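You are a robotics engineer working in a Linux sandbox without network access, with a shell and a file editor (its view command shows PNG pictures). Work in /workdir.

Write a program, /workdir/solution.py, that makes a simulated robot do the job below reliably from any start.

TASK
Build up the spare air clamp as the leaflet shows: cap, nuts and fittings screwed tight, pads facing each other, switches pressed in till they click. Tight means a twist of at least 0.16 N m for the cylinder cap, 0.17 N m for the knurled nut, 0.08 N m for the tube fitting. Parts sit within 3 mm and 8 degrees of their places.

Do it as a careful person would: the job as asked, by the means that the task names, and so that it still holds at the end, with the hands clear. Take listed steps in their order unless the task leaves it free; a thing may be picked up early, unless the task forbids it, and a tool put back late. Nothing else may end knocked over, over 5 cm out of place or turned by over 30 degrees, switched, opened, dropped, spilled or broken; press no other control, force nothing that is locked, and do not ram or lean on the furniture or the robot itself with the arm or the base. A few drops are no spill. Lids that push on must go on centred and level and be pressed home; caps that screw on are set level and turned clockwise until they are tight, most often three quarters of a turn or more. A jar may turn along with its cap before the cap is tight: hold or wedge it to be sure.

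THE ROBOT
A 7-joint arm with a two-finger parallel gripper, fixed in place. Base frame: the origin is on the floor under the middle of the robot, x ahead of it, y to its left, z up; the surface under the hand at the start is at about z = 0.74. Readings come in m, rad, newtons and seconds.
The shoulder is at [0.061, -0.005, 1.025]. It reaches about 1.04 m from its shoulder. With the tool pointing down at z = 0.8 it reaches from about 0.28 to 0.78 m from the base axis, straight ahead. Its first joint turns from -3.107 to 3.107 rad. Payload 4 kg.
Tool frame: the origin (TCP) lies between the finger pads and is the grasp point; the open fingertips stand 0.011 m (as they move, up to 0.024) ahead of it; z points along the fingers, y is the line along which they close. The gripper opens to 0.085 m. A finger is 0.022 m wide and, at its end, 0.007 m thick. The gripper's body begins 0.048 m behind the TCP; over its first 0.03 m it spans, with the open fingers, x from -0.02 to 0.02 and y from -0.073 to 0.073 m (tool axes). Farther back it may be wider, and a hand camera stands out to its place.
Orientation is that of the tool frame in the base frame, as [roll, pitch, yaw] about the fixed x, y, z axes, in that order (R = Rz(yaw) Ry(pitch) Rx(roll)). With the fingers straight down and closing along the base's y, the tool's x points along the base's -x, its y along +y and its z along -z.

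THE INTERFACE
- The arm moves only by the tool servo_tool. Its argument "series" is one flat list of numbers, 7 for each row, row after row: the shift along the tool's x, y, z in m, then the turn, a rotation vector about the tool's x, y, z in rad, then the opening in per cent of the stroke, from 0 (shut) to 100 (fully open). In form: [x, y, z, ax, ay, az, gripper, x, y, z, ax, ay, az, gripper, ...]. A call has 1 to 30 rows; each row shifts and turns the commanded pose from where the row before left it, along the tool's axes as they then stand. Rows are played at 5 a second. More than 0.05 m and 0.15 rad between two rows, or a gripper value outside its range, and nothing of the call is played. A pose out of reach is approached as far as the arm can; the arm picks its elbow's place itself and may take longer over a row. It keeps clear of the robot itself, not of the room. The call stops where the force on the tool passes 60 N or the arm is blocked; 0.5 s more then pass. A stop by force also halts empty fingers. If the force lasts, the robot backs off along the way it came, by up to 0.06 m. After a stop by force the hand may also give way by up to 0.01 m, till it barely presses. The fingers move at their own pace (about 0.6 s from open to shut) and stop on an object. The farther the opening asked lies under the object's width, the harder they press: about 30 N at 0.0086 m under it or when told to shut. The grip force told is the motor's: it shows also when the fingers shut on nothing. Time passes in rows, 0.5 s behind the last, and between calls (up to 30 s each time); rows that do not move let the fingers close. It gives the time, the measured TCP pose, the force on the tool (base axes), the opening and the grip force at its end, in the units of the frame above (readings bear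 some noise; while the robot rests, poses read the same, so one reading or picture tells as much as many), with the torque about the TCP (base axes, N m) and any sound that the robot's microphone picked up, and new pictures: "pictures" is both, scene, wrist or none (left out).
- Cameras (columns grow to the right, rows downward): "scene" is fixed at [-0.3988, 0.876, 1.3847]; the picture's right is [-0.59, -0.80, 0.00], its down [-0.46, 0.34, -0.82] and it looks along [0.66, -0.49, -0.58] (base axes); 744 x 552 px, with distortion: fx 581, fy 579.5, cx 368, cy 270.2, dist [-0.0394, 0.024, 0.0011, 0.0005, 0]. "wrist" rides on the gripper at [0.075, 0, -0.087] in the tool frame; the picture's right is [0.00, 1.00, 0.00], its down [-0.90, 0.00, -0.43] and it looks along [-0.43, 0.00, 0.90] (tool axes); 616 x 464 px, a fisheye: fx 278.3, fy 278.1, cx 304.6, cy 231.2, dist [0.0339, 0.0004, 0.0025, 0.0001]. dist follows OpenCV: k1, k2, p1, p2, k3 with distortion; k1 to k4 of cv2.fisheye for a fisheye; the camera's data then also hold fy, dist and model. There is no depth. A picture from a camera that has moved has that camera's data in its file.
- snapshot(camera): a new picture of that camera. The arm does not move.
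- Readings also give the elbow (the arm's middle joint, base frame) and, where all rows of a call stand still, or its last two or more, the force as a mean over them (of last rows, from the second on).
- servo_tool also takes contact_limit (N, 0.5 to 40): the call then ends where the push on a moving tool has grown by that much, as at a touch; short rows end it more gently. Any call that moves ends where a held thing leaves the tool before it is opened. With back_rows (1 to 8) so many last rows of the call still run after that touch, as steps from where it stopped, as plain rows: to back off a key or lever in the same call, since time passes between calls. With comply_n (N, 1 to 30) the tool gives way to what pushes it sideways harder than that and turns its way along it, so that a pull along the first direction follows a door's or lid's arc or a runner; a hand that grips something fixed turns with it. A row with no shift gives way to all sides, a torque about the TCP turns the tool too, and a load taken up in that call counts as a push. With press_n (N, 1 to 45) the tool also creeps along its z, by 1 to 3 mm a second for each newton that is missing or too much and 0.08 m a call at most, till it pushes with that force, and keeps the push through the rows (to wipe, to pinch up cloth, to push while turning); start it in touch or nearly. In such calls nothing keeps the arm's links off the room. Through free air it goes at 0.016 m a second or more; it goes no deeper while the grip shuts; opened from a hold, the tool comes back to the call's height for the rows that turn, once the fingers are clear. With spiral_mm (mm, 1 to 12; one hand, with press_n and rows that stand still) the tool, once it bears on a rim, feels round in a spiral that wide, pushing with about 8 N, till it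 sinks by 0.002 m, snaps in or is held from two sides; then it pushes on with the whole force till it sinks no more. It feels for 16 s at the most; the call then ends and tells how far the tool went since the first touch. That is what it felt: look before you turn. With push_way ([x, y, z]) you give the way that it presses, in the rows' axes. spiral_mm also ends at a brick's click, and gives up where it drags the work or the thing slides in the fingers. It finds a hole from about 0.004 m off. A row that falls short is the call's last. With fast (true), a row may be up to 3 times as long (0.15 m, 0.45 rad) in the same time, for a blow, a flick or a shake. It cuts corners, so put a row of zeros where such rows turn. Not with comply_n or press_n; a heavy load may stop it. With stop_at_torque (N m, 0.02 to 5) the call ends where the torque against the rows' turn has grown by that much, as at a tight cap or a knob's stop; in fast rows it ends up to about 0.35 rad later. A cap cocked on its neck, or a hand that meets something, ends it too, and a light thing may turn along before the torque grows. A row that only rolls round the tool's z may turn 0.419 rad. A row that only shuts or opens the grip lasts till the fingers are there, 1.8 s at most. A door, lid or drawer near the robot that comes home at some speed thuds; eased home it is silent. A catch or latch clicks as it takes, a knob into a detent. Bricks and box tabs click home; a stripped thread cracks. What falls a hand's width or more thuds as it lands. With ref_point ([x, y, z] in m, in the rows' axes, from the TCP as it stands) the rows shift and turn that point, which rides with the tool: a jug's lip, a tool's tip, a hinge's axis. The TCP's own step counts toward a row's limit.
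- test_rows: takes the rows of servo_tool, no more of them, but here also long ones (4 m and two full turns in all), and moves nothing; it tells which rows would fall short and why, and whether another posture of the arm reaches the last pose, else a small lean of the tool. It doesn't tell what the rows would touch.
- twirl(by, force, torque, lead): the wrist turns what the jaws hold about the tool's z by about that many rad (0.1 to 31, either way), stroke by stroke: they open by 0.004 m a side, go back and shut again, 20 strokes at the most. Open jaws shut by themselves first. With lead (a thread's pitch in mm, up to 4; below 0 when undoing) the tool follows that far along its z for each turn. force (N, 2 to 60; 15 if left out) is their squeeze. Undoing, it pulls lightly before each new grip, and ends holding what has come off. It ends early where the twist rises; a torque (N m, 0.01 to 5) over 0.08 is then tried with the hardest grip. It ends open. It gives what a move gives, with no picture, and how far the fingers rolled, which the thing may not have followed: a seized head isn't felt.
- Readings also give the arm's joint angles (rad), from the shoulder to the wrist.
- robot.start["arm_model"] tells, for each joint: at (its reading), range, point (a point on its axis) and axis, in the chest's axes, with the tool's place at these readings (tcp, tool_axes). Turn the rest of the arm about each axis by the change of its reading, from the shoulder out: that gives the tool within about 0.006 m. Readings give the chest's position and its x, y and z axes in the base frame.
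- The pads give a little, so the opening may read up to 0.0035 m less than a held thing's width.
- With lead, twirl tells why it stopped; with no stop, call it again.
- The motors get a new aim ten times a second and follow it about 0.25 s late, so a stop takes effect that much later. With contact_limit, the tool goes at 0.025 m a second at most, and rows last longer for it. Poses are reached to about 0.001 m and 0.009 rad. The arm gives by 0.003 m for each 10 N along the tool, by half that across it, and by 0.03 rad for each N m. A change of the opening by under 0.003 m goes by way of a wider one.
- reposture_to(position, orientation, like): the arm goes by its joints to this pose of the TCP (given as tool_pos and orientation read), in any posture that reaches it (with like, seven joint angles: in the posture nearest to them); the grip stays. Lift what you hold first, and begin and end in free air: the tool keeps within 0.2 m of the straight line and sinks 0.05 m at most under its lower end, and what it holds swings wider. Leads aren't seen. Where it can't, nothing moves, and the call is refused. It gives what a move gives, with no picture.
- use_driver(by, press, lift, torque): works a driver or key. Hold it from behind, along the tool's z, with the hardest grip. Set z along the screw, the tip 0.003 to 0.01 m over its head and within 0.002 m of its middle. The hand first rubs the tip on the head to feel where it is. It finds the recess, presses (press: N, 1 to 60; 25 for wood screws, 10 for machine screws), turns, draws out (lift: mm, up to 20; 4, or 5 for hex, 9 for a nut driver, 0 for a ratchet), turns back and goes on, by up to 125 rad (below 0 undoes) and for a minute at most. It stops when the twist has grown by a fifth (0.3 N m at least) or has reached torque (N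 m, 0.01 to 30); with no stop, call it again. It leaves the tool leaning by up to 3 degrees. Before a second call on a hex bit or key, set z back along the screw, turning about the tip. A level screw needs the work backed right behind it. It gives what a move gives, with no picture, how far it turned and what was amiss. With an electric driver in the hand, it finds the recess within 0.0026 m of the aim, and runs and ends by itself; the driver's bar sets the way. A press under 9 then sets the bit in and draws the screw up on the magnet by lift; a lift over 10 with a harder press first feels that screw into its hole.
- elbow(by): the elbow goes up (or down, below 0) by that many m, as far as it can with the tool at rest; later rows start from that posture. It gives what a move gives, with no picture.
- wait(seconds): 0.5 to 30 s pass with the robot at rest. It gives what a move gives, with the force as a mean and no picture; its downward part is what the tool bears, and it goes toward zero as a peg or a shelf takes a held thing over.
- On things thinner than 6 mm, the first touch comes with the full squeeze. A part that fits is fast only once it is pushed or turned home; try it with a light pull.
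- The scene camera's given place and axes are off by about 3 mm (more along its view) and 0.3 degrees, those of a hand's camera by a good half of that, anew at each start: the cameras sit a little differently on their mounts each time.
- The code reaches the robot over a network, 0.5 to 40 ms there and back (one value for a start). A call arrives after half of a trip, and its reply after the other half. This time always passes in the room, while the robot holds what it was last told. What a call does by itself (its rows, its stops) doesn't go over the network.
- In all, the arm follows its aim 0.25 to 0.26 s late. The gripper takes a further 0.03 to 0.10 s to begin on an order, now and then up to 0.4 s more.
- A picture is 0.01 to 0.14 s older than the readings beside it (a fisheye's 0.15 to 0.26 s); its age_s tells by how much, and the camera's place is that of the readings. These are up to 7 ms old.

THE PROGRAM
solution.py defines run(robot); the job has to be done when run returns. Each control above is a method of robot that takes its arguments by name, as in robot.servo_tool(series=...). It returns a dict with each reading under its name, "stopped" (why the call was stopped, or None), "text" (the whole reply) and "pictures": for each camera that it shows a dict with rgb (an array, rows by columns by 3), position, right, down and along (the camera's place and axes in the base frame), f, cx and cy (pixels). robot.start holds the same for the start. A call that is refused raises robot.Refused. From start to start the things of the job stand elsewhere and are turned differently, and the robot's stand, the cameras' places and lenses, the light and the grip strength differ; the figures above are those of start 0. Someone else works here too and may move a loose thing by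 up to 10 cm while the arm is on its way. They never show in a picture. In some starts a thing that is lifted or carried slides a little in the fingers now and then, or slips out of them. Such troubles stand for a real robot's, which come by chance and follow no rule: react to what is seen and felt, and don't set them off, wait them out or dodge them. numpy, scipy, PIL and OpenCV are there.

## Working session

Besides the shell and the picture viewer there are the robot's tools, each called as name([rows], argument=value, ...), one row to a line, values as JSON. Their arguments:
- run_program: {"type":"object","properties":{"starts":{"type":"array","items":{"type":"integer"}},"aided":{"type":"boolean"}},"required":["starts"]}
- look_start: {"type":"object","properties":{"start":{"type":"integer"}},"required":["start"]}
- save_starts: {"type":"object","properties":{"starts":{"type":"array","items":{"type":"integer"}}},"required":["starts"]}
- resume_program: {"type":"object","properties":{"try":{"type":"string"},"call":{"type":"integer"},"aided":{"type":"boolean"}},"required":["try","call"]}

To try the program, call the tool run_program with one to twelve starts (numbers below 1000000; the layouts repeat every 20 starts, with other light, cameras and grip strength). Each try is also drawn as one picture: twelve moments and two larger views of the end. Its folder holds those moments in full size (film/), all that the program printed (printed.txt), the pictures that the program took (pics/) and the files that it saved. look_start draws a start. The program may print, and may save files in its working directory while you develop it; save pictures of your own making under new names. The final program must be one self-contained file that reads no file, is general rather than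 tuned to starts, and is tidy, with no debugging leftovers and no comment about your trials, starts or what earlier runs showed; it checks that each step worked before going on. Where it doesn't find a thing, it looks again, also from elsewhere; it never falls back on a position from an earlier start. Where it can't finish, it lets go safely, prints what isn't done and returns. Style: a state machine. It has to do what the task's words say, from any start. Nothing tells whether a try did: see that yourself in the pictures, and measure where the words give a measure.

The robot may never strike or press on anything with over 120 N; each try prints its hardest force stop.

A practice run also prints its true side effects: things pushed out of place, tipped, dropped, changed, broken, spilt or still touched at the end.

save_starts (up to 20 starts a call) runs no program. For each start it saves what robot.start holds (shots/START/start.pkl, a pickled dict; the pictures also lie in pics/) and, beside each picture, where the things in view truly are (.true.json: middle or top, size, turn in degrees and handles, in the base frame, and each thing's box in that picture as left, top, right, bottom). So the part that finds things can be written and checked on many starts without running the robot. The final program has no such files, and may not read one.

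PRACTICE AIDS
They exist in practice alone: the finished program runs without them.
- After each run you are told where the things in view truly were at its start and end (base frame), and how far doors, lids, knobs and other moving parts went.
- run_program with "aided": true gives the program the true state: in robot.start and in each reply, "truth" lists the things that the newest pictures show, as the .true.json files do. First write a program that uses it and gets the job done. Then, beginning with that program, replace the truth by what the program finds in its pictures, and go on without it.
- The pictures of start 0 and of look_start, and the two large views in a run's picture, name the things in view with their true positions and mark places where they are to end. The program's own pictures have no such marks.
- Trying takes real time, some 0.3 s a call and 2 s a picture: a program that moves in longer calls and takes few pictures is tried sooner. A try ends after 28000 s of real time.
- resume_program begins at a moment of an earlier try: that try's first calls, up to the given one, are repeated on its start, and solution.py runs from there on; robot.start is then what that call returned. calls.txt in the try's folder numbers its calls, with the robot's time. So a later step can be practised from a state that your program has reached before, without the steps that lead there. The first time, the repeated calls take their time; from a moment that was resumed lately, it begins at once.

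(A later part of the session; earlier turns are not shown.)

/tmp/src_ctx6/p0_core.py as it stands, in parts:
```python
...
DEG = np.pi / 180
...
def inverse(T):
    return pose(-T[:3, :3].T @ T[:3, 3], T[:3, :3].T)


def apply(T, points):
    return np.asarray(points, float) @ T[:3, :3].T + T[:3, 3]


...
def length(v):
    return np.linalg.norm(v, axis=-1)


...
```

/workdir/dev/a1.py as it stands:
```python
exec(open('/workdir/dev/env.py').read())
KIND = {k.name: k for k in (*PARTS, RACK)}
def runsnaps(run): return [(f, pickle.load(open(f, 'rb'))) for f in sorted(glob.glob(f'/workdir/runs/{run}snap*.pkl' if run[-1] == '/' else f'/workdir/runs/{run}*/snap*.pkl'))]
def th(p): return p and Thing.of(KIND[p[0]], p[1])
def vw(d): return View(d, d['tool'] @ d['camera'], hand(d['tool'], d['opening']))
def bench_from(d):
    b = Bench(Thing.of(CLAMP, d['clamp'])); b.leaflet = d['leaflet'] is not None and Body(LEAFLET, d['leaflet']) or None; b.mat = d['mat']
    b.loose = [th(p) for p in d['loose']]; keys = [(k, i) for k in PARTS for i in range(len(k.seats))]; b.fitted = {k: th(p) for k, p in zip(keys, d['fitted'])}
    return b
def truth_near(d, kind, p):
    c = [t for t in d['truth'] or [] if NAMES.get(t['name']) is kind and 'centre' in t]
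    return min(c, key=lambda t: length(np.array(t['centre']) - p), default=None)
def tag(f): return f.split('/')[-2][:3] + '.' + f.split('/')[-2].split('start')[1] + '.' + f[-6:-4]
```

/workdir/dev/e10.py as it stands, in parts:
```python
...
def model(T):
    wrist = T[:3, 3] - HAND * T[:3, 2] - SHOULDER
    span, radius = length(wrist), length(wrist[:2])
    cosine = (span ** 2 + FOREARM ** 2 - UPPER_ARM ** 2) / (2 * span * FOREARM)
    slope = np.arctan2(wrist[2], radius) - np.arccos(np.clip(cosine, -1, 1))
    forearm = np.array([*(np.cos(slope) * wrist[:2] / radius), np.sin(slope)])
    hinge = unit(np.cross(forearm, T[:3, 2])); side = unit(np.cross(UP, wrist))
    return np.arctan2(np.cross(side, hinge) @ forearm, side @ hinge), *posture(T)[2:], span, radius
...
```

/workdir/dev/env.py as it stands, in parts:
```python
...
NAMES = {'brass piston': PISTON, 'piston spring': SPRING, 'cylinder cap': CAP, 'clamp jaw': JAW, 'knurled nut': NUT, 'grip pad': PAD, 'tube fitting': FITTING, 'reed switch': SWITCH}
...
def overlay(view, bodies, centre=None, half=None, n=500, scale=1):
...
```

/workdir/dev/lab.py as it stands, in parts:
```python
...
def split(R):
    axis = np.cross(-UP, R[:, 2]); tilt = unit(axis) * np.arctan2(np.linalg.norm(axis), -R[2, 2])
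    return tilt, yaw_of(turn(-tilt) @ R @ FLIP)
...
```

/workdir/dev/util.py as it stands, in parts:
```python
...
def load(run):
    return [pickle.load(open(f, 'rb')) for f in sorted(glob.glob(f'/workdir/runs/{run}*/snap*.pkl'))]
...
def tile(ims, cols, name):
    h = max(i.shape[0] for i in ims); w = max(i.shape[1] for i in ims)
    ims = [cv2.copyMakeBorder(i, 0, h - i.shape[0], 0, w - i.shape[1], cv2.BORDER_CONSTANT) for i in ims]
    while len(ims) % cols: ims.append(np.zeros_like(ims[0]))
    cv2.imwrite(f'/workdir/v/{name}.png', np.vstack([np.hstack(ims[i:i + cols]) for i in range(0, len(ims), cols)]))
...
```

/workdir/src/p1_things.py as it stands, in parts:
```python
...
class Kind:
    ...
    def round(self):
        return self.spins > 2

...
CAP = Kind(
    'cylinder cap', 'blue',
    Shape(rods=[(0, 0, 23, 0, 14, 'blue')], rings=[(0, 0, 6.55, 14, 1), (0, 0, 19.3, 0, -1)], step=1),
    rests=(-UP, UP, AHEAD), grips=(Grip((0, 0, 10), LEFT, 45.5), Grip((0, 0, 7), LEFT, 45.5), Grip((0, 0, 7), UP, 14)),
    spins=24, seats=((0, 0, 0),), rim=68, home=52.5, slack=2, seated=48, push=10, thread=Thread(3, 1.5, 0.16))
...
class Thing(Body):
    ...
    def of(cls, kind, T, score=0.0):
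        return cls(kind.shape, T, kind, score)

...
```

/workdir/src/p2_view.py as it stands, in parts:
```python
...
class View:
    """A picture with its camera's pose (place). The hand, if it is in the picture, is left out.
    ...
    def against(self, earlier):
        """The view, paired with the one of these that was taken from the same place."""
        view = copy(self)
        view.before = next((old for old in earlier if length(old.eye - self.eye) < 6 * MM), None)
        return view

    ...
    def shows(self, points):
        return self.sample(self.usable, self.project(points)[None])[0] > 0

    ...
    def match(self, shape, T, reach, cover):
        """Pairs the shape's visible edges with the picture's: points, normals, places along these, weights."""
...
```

```bash
cd /workdir; cat > /tmp/k1.py <<'E'
exec(open('/workdir/dev/env.py').read())
exec(open('/workdir/dev/e10.py').read().split('def run')[0])
for s in (8,3):
    L=pickle.load(open(f'/workdir/runs/025_start{s}/log.pkl','rb'))
    for n in range(40):
        R=[x for x in L if x[0]==n]; _,A,T,q,el,dt,tx=R[-1]
        bad=[x for x in R if 'out of reach' in x[6]]; slow=max(x[5] for x in R)
        if s==8 and n<26 or bad or slow>2.5: print(s,n,f'lean {np.arctan2(-A[2,0],-A[2,2])/DEG:.0f}','q',np.array(q)[1:],'m',np.array(model(A)),f'slow {slow:.1f}' if slow>2.5 else '', bad[0][6].split('out of reach')[1][45:80] if bad else '')
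E
python3 /tmp/k1.py
```

```text
8 0 lean -60 q [ 0.89  0.8   2.03  0.79  0.67 -2.33] m [-1.21  1.15 -2.69  0.41  0.41]  
8 1 lean -0 q [ 0.61 -0.26  1.55  0.18  1.    0.35] m [0.   0.99 0.48 0.53 0.5 ]  
8 2 lean -50 q [ 0.9   0.69  1.57  0.38  1.03 -2.  ] m [-0.85  1.29 -2.37  0.53  0.53]  
8 3 lean -40 q [ 0.89  0.58  1.36  0.2   1.29 -2.06] m [-0.58  1.42 -2.36  0.58  0.57]  
8 4 lean -60 q [ 1.18 -1.14  1.89 -0.07  0.66  1.75] m [1.12 1.21 2.66 0.43 0.43]  
8 5 lean -40 q [ 0.45  0.33  2.23  0.9   0.75 -2.37] m [-0.98  0.87 -2.47  0.34  0.33] slow 2.8 
8 6 lean -0 q [ 0.66 -0.81  1.7   0.55  1.02  2.08] m [0.   0.92 2.56 0.49 0.46]  
8 7 lean 45 q [ 0.82  0.01  1.45 -0.49  1.53 -0.52] m [ 0.49  1.52 -0.53  0.55  0.55]  
8 8 lean 30 q [ 0.55  0.2   1.83 -0.65  1.12 -0.73] m [ 0.56  1.06 -0.83  0.46  0.44]  
8 9 lean 45 q [ 0.99 -0.1   1.08  0.56  1.71  0.6 ] m [-0.5   1.7   0.64  0.64  0.63]  
8 10 lean -0 q [ 0.67 -0.36  1.48  0.26  1.04  0.97] m [0.   1.02 1.17 0.55 0.52]  
8 11 lean -60 q [ 1.09 -0.92  1.7  -0.19  1.09  2.07] m [0.81 1.42 2.66 0.49 0.49]  
8 12 lean 30 q [ 0.49 -0.04  1.94 -0.66  0.91 -0.96] m [ 0.67  0.92 -0.96  0.43  0.41]  
8 13 lean -0 q [ 0.61  0.45  1.59 -0.3   1.   -1.74] m [ 0.    0.98 -2.    0.52  0.49]  
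8 14 lean 30 q [ 0.66 -0.14  1.62  0.65  1.14  0.92] m [-0.57  1.11  0.98  0.52  0.5 ]  
8 15 lean -60 q [ 1.15  0.89  1.31  0.15  1.41 -2.02] m [-0.75  1.65 -2.5   0.59  0.59]  
8 16 lean -50 q [ 0.82  1.11  2.25  0.61  0.19 -1.89] m [-1.42  0.87 -2.65  0.34  0.33]  
8 17 lean -0 q [ 0.62 -0.29  1.56  0.2   1.    0.73] m [0.   0.98 0.89 0.53 0.5 ]  
8 18 lean -0 q [ 0.55 -0.27  1.68  0.17  0.94  0.38] m [0.   0.93 0.52 0.5  0.47]  
8 19 lean 30 q [ 0.76 -0.13  1.4   0.24  1.5   0.23] m [-0.17  1.49  0.29  0.57  0.55]  
8 20 lean -50 q [ 0.93 -1.    1.96 -0.27  0.49  1.72] m [1.17 0.98 2.49 0.41 0.41]  
8 21 lean 30 q [ 0.81 -0.1   1.29 -0.13  1.53 -0.37] m [ 0.19  1.54 -0.33  0.59  0.58]  
8 22 lean -0 q [ 0.61  0.53  1.61 -0.35  1.02 -1.98] m [-0.    0.97 -2.29  0.52  0.49]  
8 23 lean -0 q [ 0.37  0.02  1.97 -0.01  0.8   0.15] m [0.   0.81 0.13 0.42 0.38]  
8 24 lean -0 q [ 0.44 -0.43  1.92  0.24  0.84  1.62] m [0.   0.83 1.84 0.43 0.39]  
8 25 lean -50 q [ 0.68  0.85  2.27  0.87  0.5  -2.33] m [-1.21  0.96 -2.69  0.33  0.33]  
3 34 lean -13 q [ 0.5   0.84  2.1  -3.04 -0.39 -3.08] m [-0.85  0.6  -0.67  0.39  0.36] slow 4.0 w 4: joint 5, 7 at its end (1 is at
```

```bash
cd /workdir; grep -A14 "^MOVE 33" runs/025_start3/printed.txt | cut -c1-130;  grep -A8 "^MOVE 35" runs/025_start3/printed.txt | cut -c1-130; grep -A12 "^MOVE 16" runs/025_start8/printed.txt | cut -c1-130
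```

```text
MOVE 33 lean 45 rows 35 model [ 2.01  0.56 -0.49  0.31  0.3 ]
   dt1.3 q[ 1.14  0.83  1.1   1.66 -0.38  1.11  1.08] m[-0.39  1.12  0.37  0.51  0.49] el[0.2  0.28 1.3 ] 
   dt1.3 q[ 1.18  0.8   1.18  1.74 -0.54  1.04  0.79] m[-0.32  0.97 -0.01  0.49  0.46] el[0.18 0.28 1.31] 
   dt1.4 q[ 1.21  0.78  1.25  1.82 -0.72  1.01  0.53] m[-0.23  0.82 -0.37  0.47  0.44] el[0.17 0.28 1.32] 
   dt1.3 q[ 1.23  0.76  1.32  1.92 -0.92  0.98  0.28] m[-0.11  0.66 -0.68  0.44  0.41] el[0.17 0.27 1.33] 
   dt1.3 q[ 1.24  0.73  1.35  2.01 -1.12  0.96  0.04] m[ 0.09  0.5  -0.9   0.41  0.38] el[0.16 0.27 1.34] 
   dt1.3 q[ 1.21  0.72  1.34  2.1  -1.32  0.98 -0.19] m[ 0.47  0.36 -0.94  0.39  0.36] el[0.17 0.25 1.34] 
   dt1.4 q[ 1.16  0.7   1.3   2.2  -1.53  1.02 -0.39] m[ 1.14  0.31 -0.68  0.36  0.33] el[0.18 0.25 1.34] 
   dt1.3 q[ 1.07  0.68  1.21  2.29 -1.72  1.09 -0.6 ] m[ 1.75  0.41 -0.47  0.33  0.31] el[0.2  0.23 1.35] 
   dt1.3 q[ 0.99  0.7   1.13  2.35 -1.85  1.18 -0.78] m[ 2.01  0.56 -0.49  0.31  0.3 ] el[0.22 0.23 1.34] 
MOVE 34 lean -40 rows 42 model [-0.76  1.09 -2.38  0.45  0.44]
   dt1.4 q[ 1.13  0.63  1.14  2.34 -1.83  0.96 -1.31] m[ 2.07  0.39 -0.98  0.31  0.29] el[0.17 0.22 1.36] 
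   dt1.4 q[ 1.25  0.56  1.12  2.33 -1.79  0.74 -1.87] m[ 2.13  0.22 -1.46  0.32  0.3 ] el[0.14 0.21 1.38] 
   dt1.3 q[ 1.35  0.51  1.09  2.31 -1.68  0.53 -2.5 ] m[ 2.34  0.04 -1.79  0.33  0.3 ] el[0.11 0.21 1.39] 
   dt4.0 q[ 0.81  0.33  0.19  2.24 -2.43 -0.08 -2.23] m[-1.01  0.14  0.62  0.34  0.31] el[0.16 0.1  1.42] 
MOVE 35 lean 0 rows 10 model [0.   0.98 1.4  0.52 0.49]
   dt1.4 q[ 0.99  0.44  0.41  1.93 -3.08 -0.59 -2.51] m[-0.38  0.64  0.31  0.43  0.4 ] el[0.16 0.15 1.41] 
   dt1.3 q[ 0.51  0.52  0.01  1.71 -3.06 -0.83 -2.04] m[-0.08  0.84  1.09  0.49  0.46] el[0.24 0.09 1.39] 
   dt0.9 q[ 0.3   0.59 -0.19  1.58 -3.01 -0.98 -1.84] m[0.   0.98 1.4  0.52 0.49] el[0.28 0.06 1.37] 
MOVE 36 lean 30 rows 28 model [ 0.43  1.31 -0.76  0.55  0.54]
   dt1.4 q[-0.02  0.67 -0.62  1.57 -2.79 -1.03 -1.48] m[0.09 1.   2.02 0.52 0.49] el[ 0.32 -0.02  1.35] 
   dt1.3 q[-0.18  0.74 -0.79  1.55 -2.73 -1.07 -0.98] m[0.17 1.03 2.63 0.53 0.5 ] el[ 0.34 -0.06  1.34] 
   dt1.3 q[-0.32  0.83 -0.96  1.53 -2.67 -1.14 -0.49] m[ 0.24  1.07 -3.05  0.53  0.5 ] el[ 0.35 -0.1   1.32] 
   dt1.3 q[-0.42  0.93 -1.11  1.51 -2.59 -1.21 -0.02] m[ 0.3   1.12 -2.46  0.53  0.51] el[ 0.36 -0.14  1.28] 
MOVE 16 lean -50 rows 12 model [-1.42  0.87 -2.65  0.34  0.33]
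   dt1.3 q[ 1.34  0.96  0.86  1.64  0.23  1.03 -1.91] m[-0.83  1.33 -2.43  0.52  0.51] el[0.14 0.34 1.26] 
   dt1.3 q[ 1.46  0.81  0.91  1.96  0.39  0.65 -1.86] m[-1.02  1.05 -2.45  0.43  0.42] el[0.1  0.31 1.31] 
   dt1.3 q[ 1.63  0.82  1.11  2.25  0.61  0.19 -1.89] m[-1.42  0.87 -2.65  0.34  0.33] el[0.05 0.31 1.31] 
MOVE 17 lean 0 rows 20 model [0.   0.98 0.88 0.53 0.5 ]
   dt1.3 q[ 1.37  0.58  0.8   2.14  0.7   0.39 -1.48] m[-1.17  0.74 -1.92  0.37  0.36] el[0.12 0.23 1.37] 
   dt1.4 q[ 1.01  0.48  0.42  2.01  0.58  0.56 -0.89] m[-0.84  0.69 -1.14  0.41  0.39] el[0.17 0.16 1.4 ] 
   dt1.3 q[ 0.7   0.47  0.12  1.87  0.4   0.69 -0.27] m[-0.49  0.72 -0.37  0.45  0.42] el[0.21 0.12 1.4 ] 
   dt1.4 q[ 0.47  0.53 -0.11  1.71  0.28  0.84  0.26] m[-0.21  0.83  0.31  0.49  0.46] el[0.25 0.09 1.39] 
   dt1.3 q[ 0.3   0.62 -0.29  1.56  0.2   1.    0.73] m[0.   0.98 0.89 0.53 0.5 ] el[0.29 0.06 1.37] 
MOVE 18 lean 0 rows 4 model [-0.    0.93  0.52  0.5   0.47]
   dt1.4 q[ 0.53  0.55 -0.27  1.68  0.17  0.94  0.38] m[0.   0.93 0.52 0.5  0.47] el[0.25 0.1  1.38] 
MOVE 19 lean 30 rows 5 model [-0.17  1.49  0.29  0.57  0.55]
```

```bash
cd /workdir; cat > dev/d5.py <<'E'
# cases from a run with EXAMINE: each IDENT line -> views, bench, truth
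exec(open('/workdir/dev/a1.py').read())
import re
def L(f): return pickle.load(open(f,'rb'))
def idents(run):
    d=f'/workdir/runs/{run}/'; out=[]; survey=[]; close=[]; first=None; state=None
    for n,l in enumerate(x for x in open(d+'printed.txt') if x.strip()):
        if not l.startswith(' '):
            state=l.split()[0]
            if state=='SURVEY': survey=[]
            if state=='PICK': first=first or survey; survey=[]
            close=[]
        elif l.startswith('    snap'):
            (survey if state=='SURVEY' else close).append(d+f'snap{int(l.split()[1]):03d}.pkl')
        elif l.startswith('  IDENT'):
            m=re.match(r'  IDENT (.*) n\d+ at\[(.*?)\] exp (\S+) -> (.*)',l)
            out.append(dict(line=n,kind=m[1],at=np.array(m[2].split(),float)/1000,exp=m[3],res=m[4],close=close,survey=survey,first=first)); close=[]
    return out
def case(c):
    d=L((c['close'] or c['survey'])[-1]); b=bench_from(d); kind=KIND[c['kind']]; b.fitted={}
    for p in d['fitted']:
        k=KIND[p[0]]; y=apply(inverse(d['clamp']),p[1][:3,3])[1]; b.fitted[k,int(len(k.seats)>1 and y<0)]=th(p)
    first=[View(o,o['tool']@d['camera']) for o in map(L,c['first'])]
    tr=[t for f in c['survey']+c['close'] for t in L(f)['truth'] or [] if NAMES.get(t['name']) is kind and 'centre' in t]
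    tr={tuple(np.round(t['centre'],3)):t for t in tr}
    return b,kind,apply(d['clamp'],c['at']),[vw(L(f)) for f in c['close']],[vw(L(f)).against(first) for f in c['survey']],list(tr.values())
E
cat > /tmp/q2.py <<'E'
exec(open('/workdir/dev/d5.py').read())
ims=[]
for run,lo,name in (('024_start1',820,'tube fitting'),('024_start3',852,'tube fitting'),('024_start3',1475,'reed switch'),('024_start1',1335,'reed switch'),('024_start13',1338,'reed switch')):
    c=next(c for c in idents(run) if c['line']>lo); b,kind,pt,close,sv,tr=case(c)
    t=max(tr,key=lambda t:t['tilt']); p=np.array(t['centre']); print(run,c['line'],apply(inverse(b.clamp.pose),p)*1000,t['tilt'])
    vs=close if 'sw' in name else sorted(sv,key=lambda v:length(v.eye-p)-v.shows(p[None])[0])[:4]
    ims+=[overlay(v,[],p,0.035,200) for v in vs]
tile(ims,8,'a')
E
python3 /tmp/q2.py
```

```text
024_start1 850 [ -66.05 -168.13   15.  ] 180
024_start3 882 [-184.86   28.9     9.  ] 90
024_start3 1505 [-183.97 -120.1     3.  ] 90
024_start1 1365 [-49.96  -4.77  34.  ] 90
024_start13 1368 [-164.36   -1.86   15.  ] 90
```

View /workdir/v/a.png

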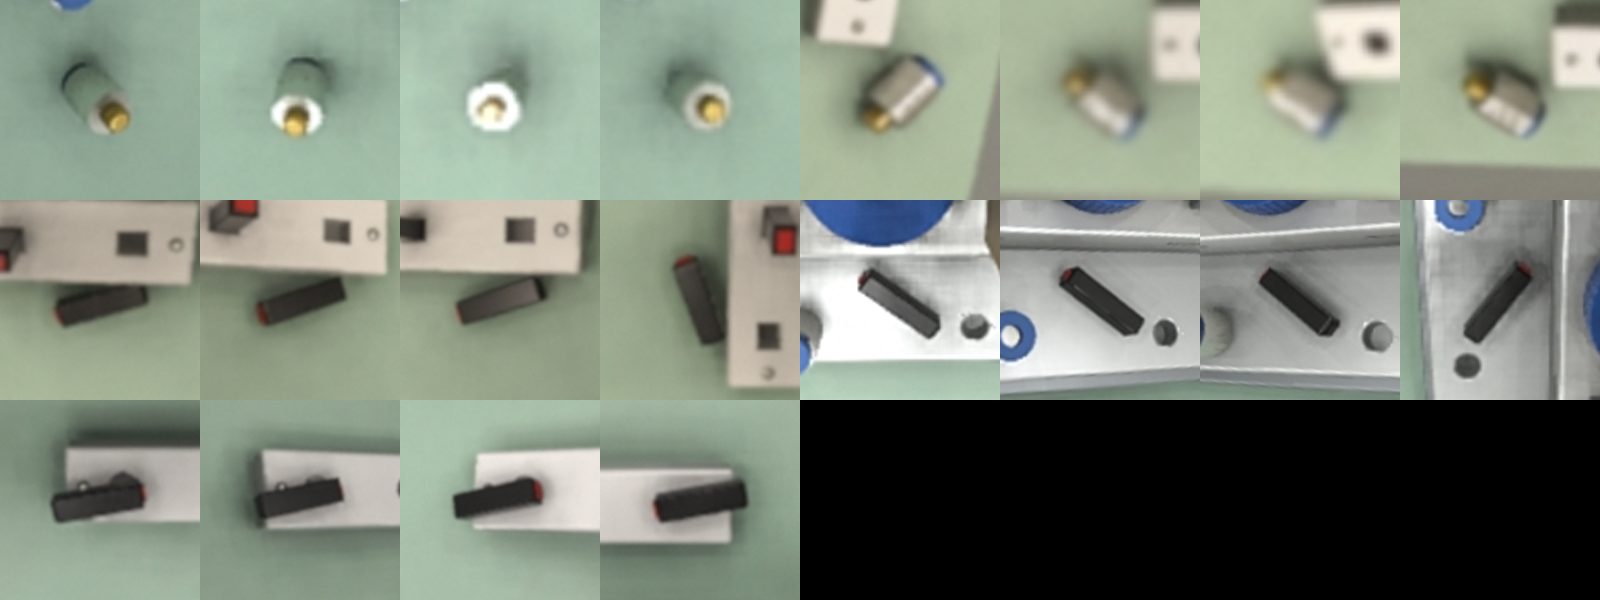

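```bash
cd /workdir; grep -v '^$' runs/024_start3/printed.txt | grep -m2 -B12 "screw: the" | cut -c1-230; grep -v '^$' runs/024_start1/printed.txt | grep -m1 -B42 "does not slide" | cut -c1-170 | sed -n '1,22p'
```

```text
    t2142 n11 p[-61.8  30.9  82.3] foot[-62.3  30.5  46.7] e[ 0.  -1.5 -1.3] F[0.2, -0.2, -0.1] Tz0.01 o16.6/38.2 
    snap 212
  LOAD tube fitting shift -0.1 score 0.66
INSERT tube fitting t2143
    t2144 n1 p[-61.5  31.2  76.5] foot[-62.1  30.7  40.9] e[ 0.2 -1.3 -1.1] F[0.2, 0.4, -0.7] Tz-0.01 o16.6/38.1 
    t2145 n3 p[-61.7  32.8  72.5] foot[-62.3  32.3  36.9] e[ 0.1 -0.6 -0.9] F[-1.0, -0.1, 0.1] Tz0.02 o16.6/38.1 
    t2146 n3 p[-61.3  32.7  69.8] foot[-61.9  32.2  34.2] e[ 0.5 -0.4 -0.6] F[0.1, 0.2, 0.5] Tz-0.01 o16.6/37.8 
    t2147 n3 p[-61.6  32.1  67.1] foot[-62.2  31.6  31.5] e[ 0.3 -0.9 -1.2] F[0.0, 0.1, -0.1] Tz-0.03 o16.6/37.7 
    t2150 n9 p[-61.4  32.3  61.6] foot[-62.   31.8  26. ] e[ 0.5 -0.7 -0. ] F[-0.6, 0.6, 0.6] Tz0.01 o16.6/37.6 stopped in row 9: TOUCH
SCREW tube fitting t2150
    t2151 n5 p[-61.2  32.   61.5] foot[-62.   31.9  25.9] e[ 0.2 -0.6  1.1] F[-3.4, 0.9, 3.7] Tz-0.01 o16.6/38.1 
    t2155 n23 p[-61.4  31.1  61.4] foot[-61.4  30.3  25.8] e[0. 0. 0.] F[-0.1, -0.3, 0.7] Tz-0.01 o24.5/0.2 out of reach, approached as far as the arm can: row 6 (row 6: joint 7 at its end (1 is at the shoulder); short by 0.0 m an
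screw: the tube fitting has left the fingers
--
  GRASP[-61.  32.  62.] g0 l0 r0 d6.0 open 33 cost 0.4 cpu 1
PICK tube fitting t2424
    t2426 n5 p[-60.   29.9 136.3] e[ 1.5 -2.1 -1. ] F[-1.0, 0.2, 0.1] Tz0.0 o32.7/0.0 
    t2429 n5 p[-60.8  31.   92.1] e[ 0.7 -1.  -0.2] F[-0.3, 0.2, 0.6] Tz0.02 o32.7/0.1 
    t2430 n4 p[-61.6  32.1  73.1] e[ 0.4 -0.6  0.7] F[0.8, 0.5, -0.1] Tz0.02 o32.7/0.2 
    t2431 n4 p[-60.5  31.6  66.6] e[ 1.4 -1.1  1.8] F[0.9, 0.0, 0.9] Tz0.01 o32.7/0.1 
    t2432 n3 p[-60.8  31.8  62.2] e[ 1.8 -1.1  1.3] F[-0.6, -1.0, -0.1] Tz-0.01 o32.7/0.1 
    t2433 n1 p[-60.9  32.1  62.3] e[ 1.7 -0.8  1.4] F[0.9, 1.3, 0.4] Tz0.01 o17.1/38.0 
    t2435 n5 p[-60.9  32.2  62.3] foot[-61.5  32.2  26.5] e[ 1.7 -0.7  1.4] F[0.3, 0.1, 0.0] Tz0.03 o17.1/37.1 stopped in row 4: TOUCH
SCREW tube fitting t2435
    t2436 n5 p[-61.   31.5  62.2] foot[-61.5  31.8  26.4] e[ 1.  -1.4  2.5] F[0.1, -0.9, 3.6] Tz0.06 o17.1/38.4 
    t2440 n24 p[-61.7  29.9  61.8] foot[-61.4  29.4  26. ] e[0. 0. 0.] F[-0.4, -0.1, 0.3] Tz0.01 o24.4/0.0 out of reach, approached as far as the arm can: row 7 (row 7: joint 7 at its end (1 is at the shoulder); short by 0.002 m a
screw: the tube fitting has left the fingers
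    t313 n7 p[-63.8 273.6 101.9] foot[-63.  274.3  75.1] e[-0.8 -1.5  0.5] F[0.1, -0.2, 0.5] Tz0.0 o44.4/22.9 
ALIGN cylinder cap t313
    t316 n12 p[ -0.7  -0.8 121.2] foot[-0.  -0.7 94.4] e[ 0.3 -0.5  0.3] F[-0.2, -0.3, -0.1] Tz0.0 o44.4/22.6 
    snap 33
  LOAD cylinder cap shift 0.4 score 0.27
INSERT cylinder cap t317
    t319 n3 p[ -1.7  -0.3 106.2] foot[-0.6 -0.1 79.4] e[-0.5 -0.5 -0.6] F[-0.3, 0.2, -0.8] Tz0.04 o44.4/22.3 
    t320 n4 p[ -1.3  -0.3 102.6] foot[-0.3 -0.1 75.8] e[-0.4 -0.6  0.4] F[0.1, 0.5, 0.0] Tz0.01 o44.4/22.9 
    t321 n4 p[-1.3 -0.3 98.6] foot[-0.3 -0.1 71.8] e[-0.5 -0.8 -0. ] F[0.8, -0.5, -0.9] Tz-0.02 o44.4/23.1 
    t322 n2 p[-1.2 -0.3 96.9] foot[-0.1 -0.1 70.1] e[-0.5 -0.9  0.2] F[0.1, 0.8, 0.0] Tz0.05 o44.4/22.6 
    t325 n19 p[-1.  -0.3 94.6] foot[ 0.3 -0.  67.8] e[-0.4 -0.7 -0. ] F[-0.2, -1.0, 0.8] Tz-0.03 o44.4/22.7 stopped in row 9: TOUCH
    t326 n4 p[ -1.   -0.4 102.3] foot[ 0.1 -0.3 75.5] e[-0.3 -0.8 -0.4] F[1.3, 0.9, 0.2] Tz0.04 o44.4/23.4 
    t327 n1 p[ -1.3  -1.6 101.8] foot[-0.3 -1.5 75. ] e[-0.1 -1.1  0.2] F[0.2, -0.2, -0.8] Tz0.01 o44.4/22.4 
    t328 n4 p[-1.7 -0.3 98.6] foot[-0.7 -0.2 71.8] e[-1.3 -1.5  0.1] F[-0.6, -0.2, -0.6] Tz0.0 o44.4/23.1 
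    t329 n3 p[-0.5 -1.  95.9] foot[ 0.5 -0.8 69.1] e[-0.8 -1.5 -0.6] F[-0.2, -0.1, 0.0] Tz-0.01 o44.4/22.6 
    t332 n18 p[ 0.  -0.4 94.8] foot[ 1.  -0.3 68. ] e[-0.8 -0.7 -0.1] F[-0.4, 0.0, 1.5] Tz0.0 o44.4/22.4 stopped in row 9: TOUCH
    t333 n4 p[ -1.3  -1.6 102.3] foot[-0.3 -1.5 75.5] e[-0.9 -2.5 -0.6] F[0.3, 0.1, 0.4] Tz-0.03 o44.4/23.3 
    t334 n2 p[ -3.4  -0.3 101.9] foot[-2.4 -0.2 75.1] e[-0.9 -1.7  0.2] F[0.0, -0.4, -0.2] Tz0.0 o44.4/23.0 
    t335 n4 p[-2.2  0.4 98.6] foot[-1.1  0.5 71.8] e[-1.  -1.6 -0.1] F[0.3, 0.8, -0.6] Tz0.0 o44.4/23.0 
    t336 n2 p[-1.9  0.5 95.9] foot[-0.9  0.6 69.1] e[-1.2 -1.7 -0.9] F[0.1, 0.1, -0.8] Tz0.0 o44.4/22.9 
    t338 n18 p[-1.2  0.4 94.4] foot[-0.2  0.6 67.6] e[-0.7 -1.3  0. ] F[0.5, -0.6, 0.1] Tz0.03 o44.4/22.3 stopped in row 9: TOUCH
    t340 n4 p[ -2.4  -0.1 102.3] foot[-1.4  0.1 75.5] e[-1.2 -2.5 -0.1] F[-0.3, 0.1, -0.7] Tz-0.01 o44.4/22.5 
```

```bash
cd /workdir; grep -v '^$' runs/024_start1/printed.txt | sed -n '120,130p;158,170p' | cut -c1-150;  grep -v '^$' runs/024_start1/printed.txt | grep -A60 -m1 "does not slide" | grep -v "^    snap" | grep -A1 "n1 p.*o4\|LOAD\|SEEN\|^SCREW" | cut -c1-150 | head -20; cat > /tmp/q3.py <<'E'
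exec(open('/workdir/dev/d5.py').read())
ims=[]
for n in (33,34,35,36):
    d=L(f'/workdir/runs/024_start1/snap{n:03d}.pkl'); v=vw(d)
    if d['load']:
        T=d['tool']@d['load'][1]; t=truth_near(d,CAP,T[:3,3]); print(n,d['state'],(apply(inverse(d['tool']),t['centre'])-apply(d['load'][1],CAP.shape.middle))*1000,t['tilt'], [ (apply(inverse(d['clamp']),x['centre'])*1000,x.get('tilt')) for x in d['truth'] if 'piston' in x['name']])
        ims.append(overlay(v,[Thing.of(CAP,T)],T[:3,3],0.05,400))
tile(ims,4,'a')
E
python3 /tmp/q3.py
```

```text
    t211 n12 p[-64.7 278.1  99.6] e[-1.2 -0.7 -1. ] F[0.2, -0.4, -0.1] Tz0.03 o62.0/0.1 
    snap 22
  SEEN cylinder cap moved[ 0.3 -0.5  0. ] score 0.92
  GRASP[-63. 277.  26.] g0 l-3 r0 d6.0 open 62 cost 0.4 cpu 1
PICK cylinder cap t212
    t214 n5 p[-64.2 277.2  99.5] e[-0.6 -0.4 -1.1] F[0.5, -0.1, 0.2] Tz-0.01 o62.0/0.1 
    t216 n5 p[-64.5 276.6  55.1] e[-0.4 -1.  -0.5] F[0.3, -0.2, 0.3] Tz-0.01 o62.0/0.2 
    t217 n4 p[-64.  276.7  35.5] e[-0.4 -1.4 -0.5] F[-0.1, 0.5, 0.6] Tz-0.02 o62.0/0.0 
    t219 n4 p[-63.3 277.2  27.8] e[-0.3 -0.9 -1.2] F[-0.7, 0.5, -0.3] Tz-0.02 o62.0/0.0 
    t220 n2 p[-64.  277.1  26.2] e[-0.8 -1.5 -0.4] F[-0.6, -0.3, 0.4] Tz0.03 o62.0/0.0 
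    t221 n1 p[-63.3 277.5  25.8] e[-0.5 -0.7 -0.8] F[-0.3, 0.1, 0.7] Tz0.02 o45.6/23.0 
    snap 31
    t280 n28 p[-64.4 260.6 108.1] e[-0.8 -0.7 -1.4] F[-0.5, -0.1, 0.3] Tz-0.01 o84.9/0.2 
    snap 32
  IDENT cylinder cap n10 at[-63. 274.   7.] exp 0.96 -> [-63. 274.   7.] tilt 0.0 score 0.85 | true err[-0.1  0.2  0. ] tilt 0 cpu 17
CHOOSE cylinder cap t281
  GRASP[-63. 273.  26.] g0 l-3 r0 d6.0 open 62 cost 0.4 cpu 0
PICK cylinder cap t281
    t304 n22 p[-65.  273.4  99.9] e[-1.  -1.1 -0.8] F[-0.2, -0.4, 0.3] Tz0.02 o62.1/0.1 
    t306 n5 p[-64.8 273.1  54.6] e[-0.7 -1.2 -1.1] F[-0.8, 0.4, -0.4] Tz0.01 o62.1/0.1 
    t308 n4 p[-64.1 273.1  36. ] e[-0.7 -1.5 -0.4] F[-0.3, 0.5, 0.7] Tz-0.02 o62.1/0.0 
    t309 n4 p[-63.5 273.2  28.2] e[-0.4 -1.4 -0.9] F[0.2, -0.2, 0.0] Tz0.01 o62.1/0.0 
    t310 n2 p[-63.3 273.   25.7] e[-0.  -1.5 -0.7] F[0.1, 0.3, -0.2] Tz0.02 o62.1/0.0 
    t311 n1 p[-63.1 273.2  26.8] e[-0.1 -1.2  0.4] F[0.5, -0.3, 2.5] Tz0.02 o44.4/22.9 
  LOAD cylinder cap shift -0.1 score 0.22
    t376 n5 p[-122.8 -240.1  102.6] foot[-121.8 -240.2   75.8] e[-1.1 -1.4  0.8] F[1.1, 0.0, -1.1] Tz0.02 o44.4/22.6 
--
    t384 n1 p[-120.8 -239.3   28.5] foot[-119.9 -239.4    1.7] e[-1.1 -1.1 -0.1] F[-0.4, -1.0, 1.3] Tz0.02 o44.4/22.8 
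    t384 n1 p[-120.8 -239.3   28.4] foot[-119.9 -239.4    1.6] e[-1.1 -1.1 -0.2] F[0.2, 0.9, -0.4] Tz-0.01 o52.9/0.1 
--
  SEEN cylinder cap moved[-3.3 -2.   0. ] score 0.95
  GRASP[-124. -239.   26.] g0 l0 r0 d6.0 open 62 cost 0.3 cpu 1
--
    t399 n1 p[-124.  -238.5   25.2] e[-1.3 -1.3 -0.2] F[0.2, -0.8, -0.6] Tz0.0 o44.5/22.6 
    t401 n7 p[-124.  -238.3  100. ] foot[-123.7 -238.5   74.8] e[-1.4 -1.2 -0.4] F[-0.3, 0.6, 0.4] Tz0.01 o44.5/22.7 
--
  LOAD cylinder cap shift -0.2 score 0.82
INSERT cylinder cap t405
--
SCREW cylinder cap t414
    t416 n5 p[-0.5  0.2 79.4] foot[-0.5  0.2 54.2] e[-1.7 -0.8  1.3] F[-2.4, 0.4, 1.6] Tz-0.03 o44.5/22.5 
--
    t469 n1 p[ 0.1  0.2 73.8] foot[ 0.1  0.2 48.6] e[0. 0. 0.] F[-0.2, -0.5, -0.5] Tz0.06 o44.7/23.0 
    t470 n1 p[ 0.1  0.2 73.8] foot[ 0.1  0.2 48.6] e[0. 0. 0.] F[0.5, 0.1, -0.6] Tz0.0 o53.3/0.2 
33 ALIGN [-2.58  0.05 -0.04] 3 [(array([ 0.24,  0.23, 51.  ]), 0), (array([ 0.95, -0.48, 47.  ]), 180)]
34 SET_DOWN [-3.59  0.5  -0.37] 4 [(array([ 0.24,  0.23, 51.  ]), 0), (array([ 0.95, -0.48, 47.  ]), 180)]
36 ALIGN [-0.06 -0.25  0.3 ] 0 [(array([ 0.24,  0.23, 51.  ]), 0), (array([ 0.95, -0.48, 47.  ]), 180)]
```

```bash
cd /workdir; cat > /tmp/q4.py <<'E'
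exec(open('/workdir/dev/d5.py').read())
S={}
for f in sorted(glob.glob('/workdir/runs/02[0134]*/snap*.pkl')):
    d=L(f)
    if d['load'] and d['state']=='ALIGN':
        kind=KIND[d['load'][0]]; T=d['tool']@d['load'][1]; t=truth_near(d,kind,T[:3,3])
        if not t: continue
        e=(apply(inverse(d['tool']),t['centre'])-apply(d['load'][1],kind.shape.middle))*1000
        if length(e)>30: continue
        S.setdefault(kind.name,[]).append((tag(f),e,t['tilt'],f))
for k,v in S.items():
    E=np.array([x[1] for x in v]); m=np.median(E,0); print(k,len(v),'median',m,'tilt',np.median([x[2] for x in v]),[(x[0],x[1].round(1).tolist(),x[2]) for x in v if length(x[1]-m)>1.5 or x[2]>2])
pickle.dump(S,open('/tmp/loads.pkl','wb'))
E
python3 /tmp/q4.py
```

```text
piston 24 median [ 0.73  0.11 -0.1 ] tilt 0.0 []
spring 21 median [-0.1   0.15 -0.  ] tilt 0.0 [('023.15.28', [-3.1, 0.4, -4.5], 40), ('023.16.24', [-0.6, 0.6, -3.7], 98), ('024.1.20', [-0.0, -0.2, -0.4], 180), ('024.3.44', [-0.2, -0.4, 0.2], 180)]
cylinder cap 22 median [-0.06 -0.13  0.05] tilt 0.0 [('024.1.33', [-2.6, 0.1, -0.0], 3), ('024.13.33', [-1.5, -0.6, 1.2], 3)]
jaw 47 median [0.11 0.01 0.  ] tilt 0.0 [('021.1.19', [0.8, 0.4, 1.9], 4), ('021.13.16', [1.8, -0.3, 2.0], 4), ('021.7.28', [-0.3, 2.5, 0.3], 0), ('023.16.83', [-1.1, 0.1, 2.2], 4), ('023.8.67', [1.9, 0.4, -5.0], 0), ('023.8.70', [0.1, 0.6, 1.5], 3)]
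knurled nut 38 median [ 0.02 -0.02 -0.2 ] tilt 1.0 []
grip pad 37 median [-0.01  0.07 -0.04] tilt 0.0 [('020.6.67', [-0.4, 0.2, 2.7], 3), ('021.2.31', [-6.0, 0.3, 0.9], 0)]
tube fitting 38 median [-0.04 -0.02 -0.1 ] tilt 0.0 []
reed switch 46 median [ 0.15 -0.   -0.15] tilt 1.0 [('020.19.49', [1.8, -0.2, -0.3], 0), ('023.16.56', [-0.6, 0.2, 1.3], 0)]
```

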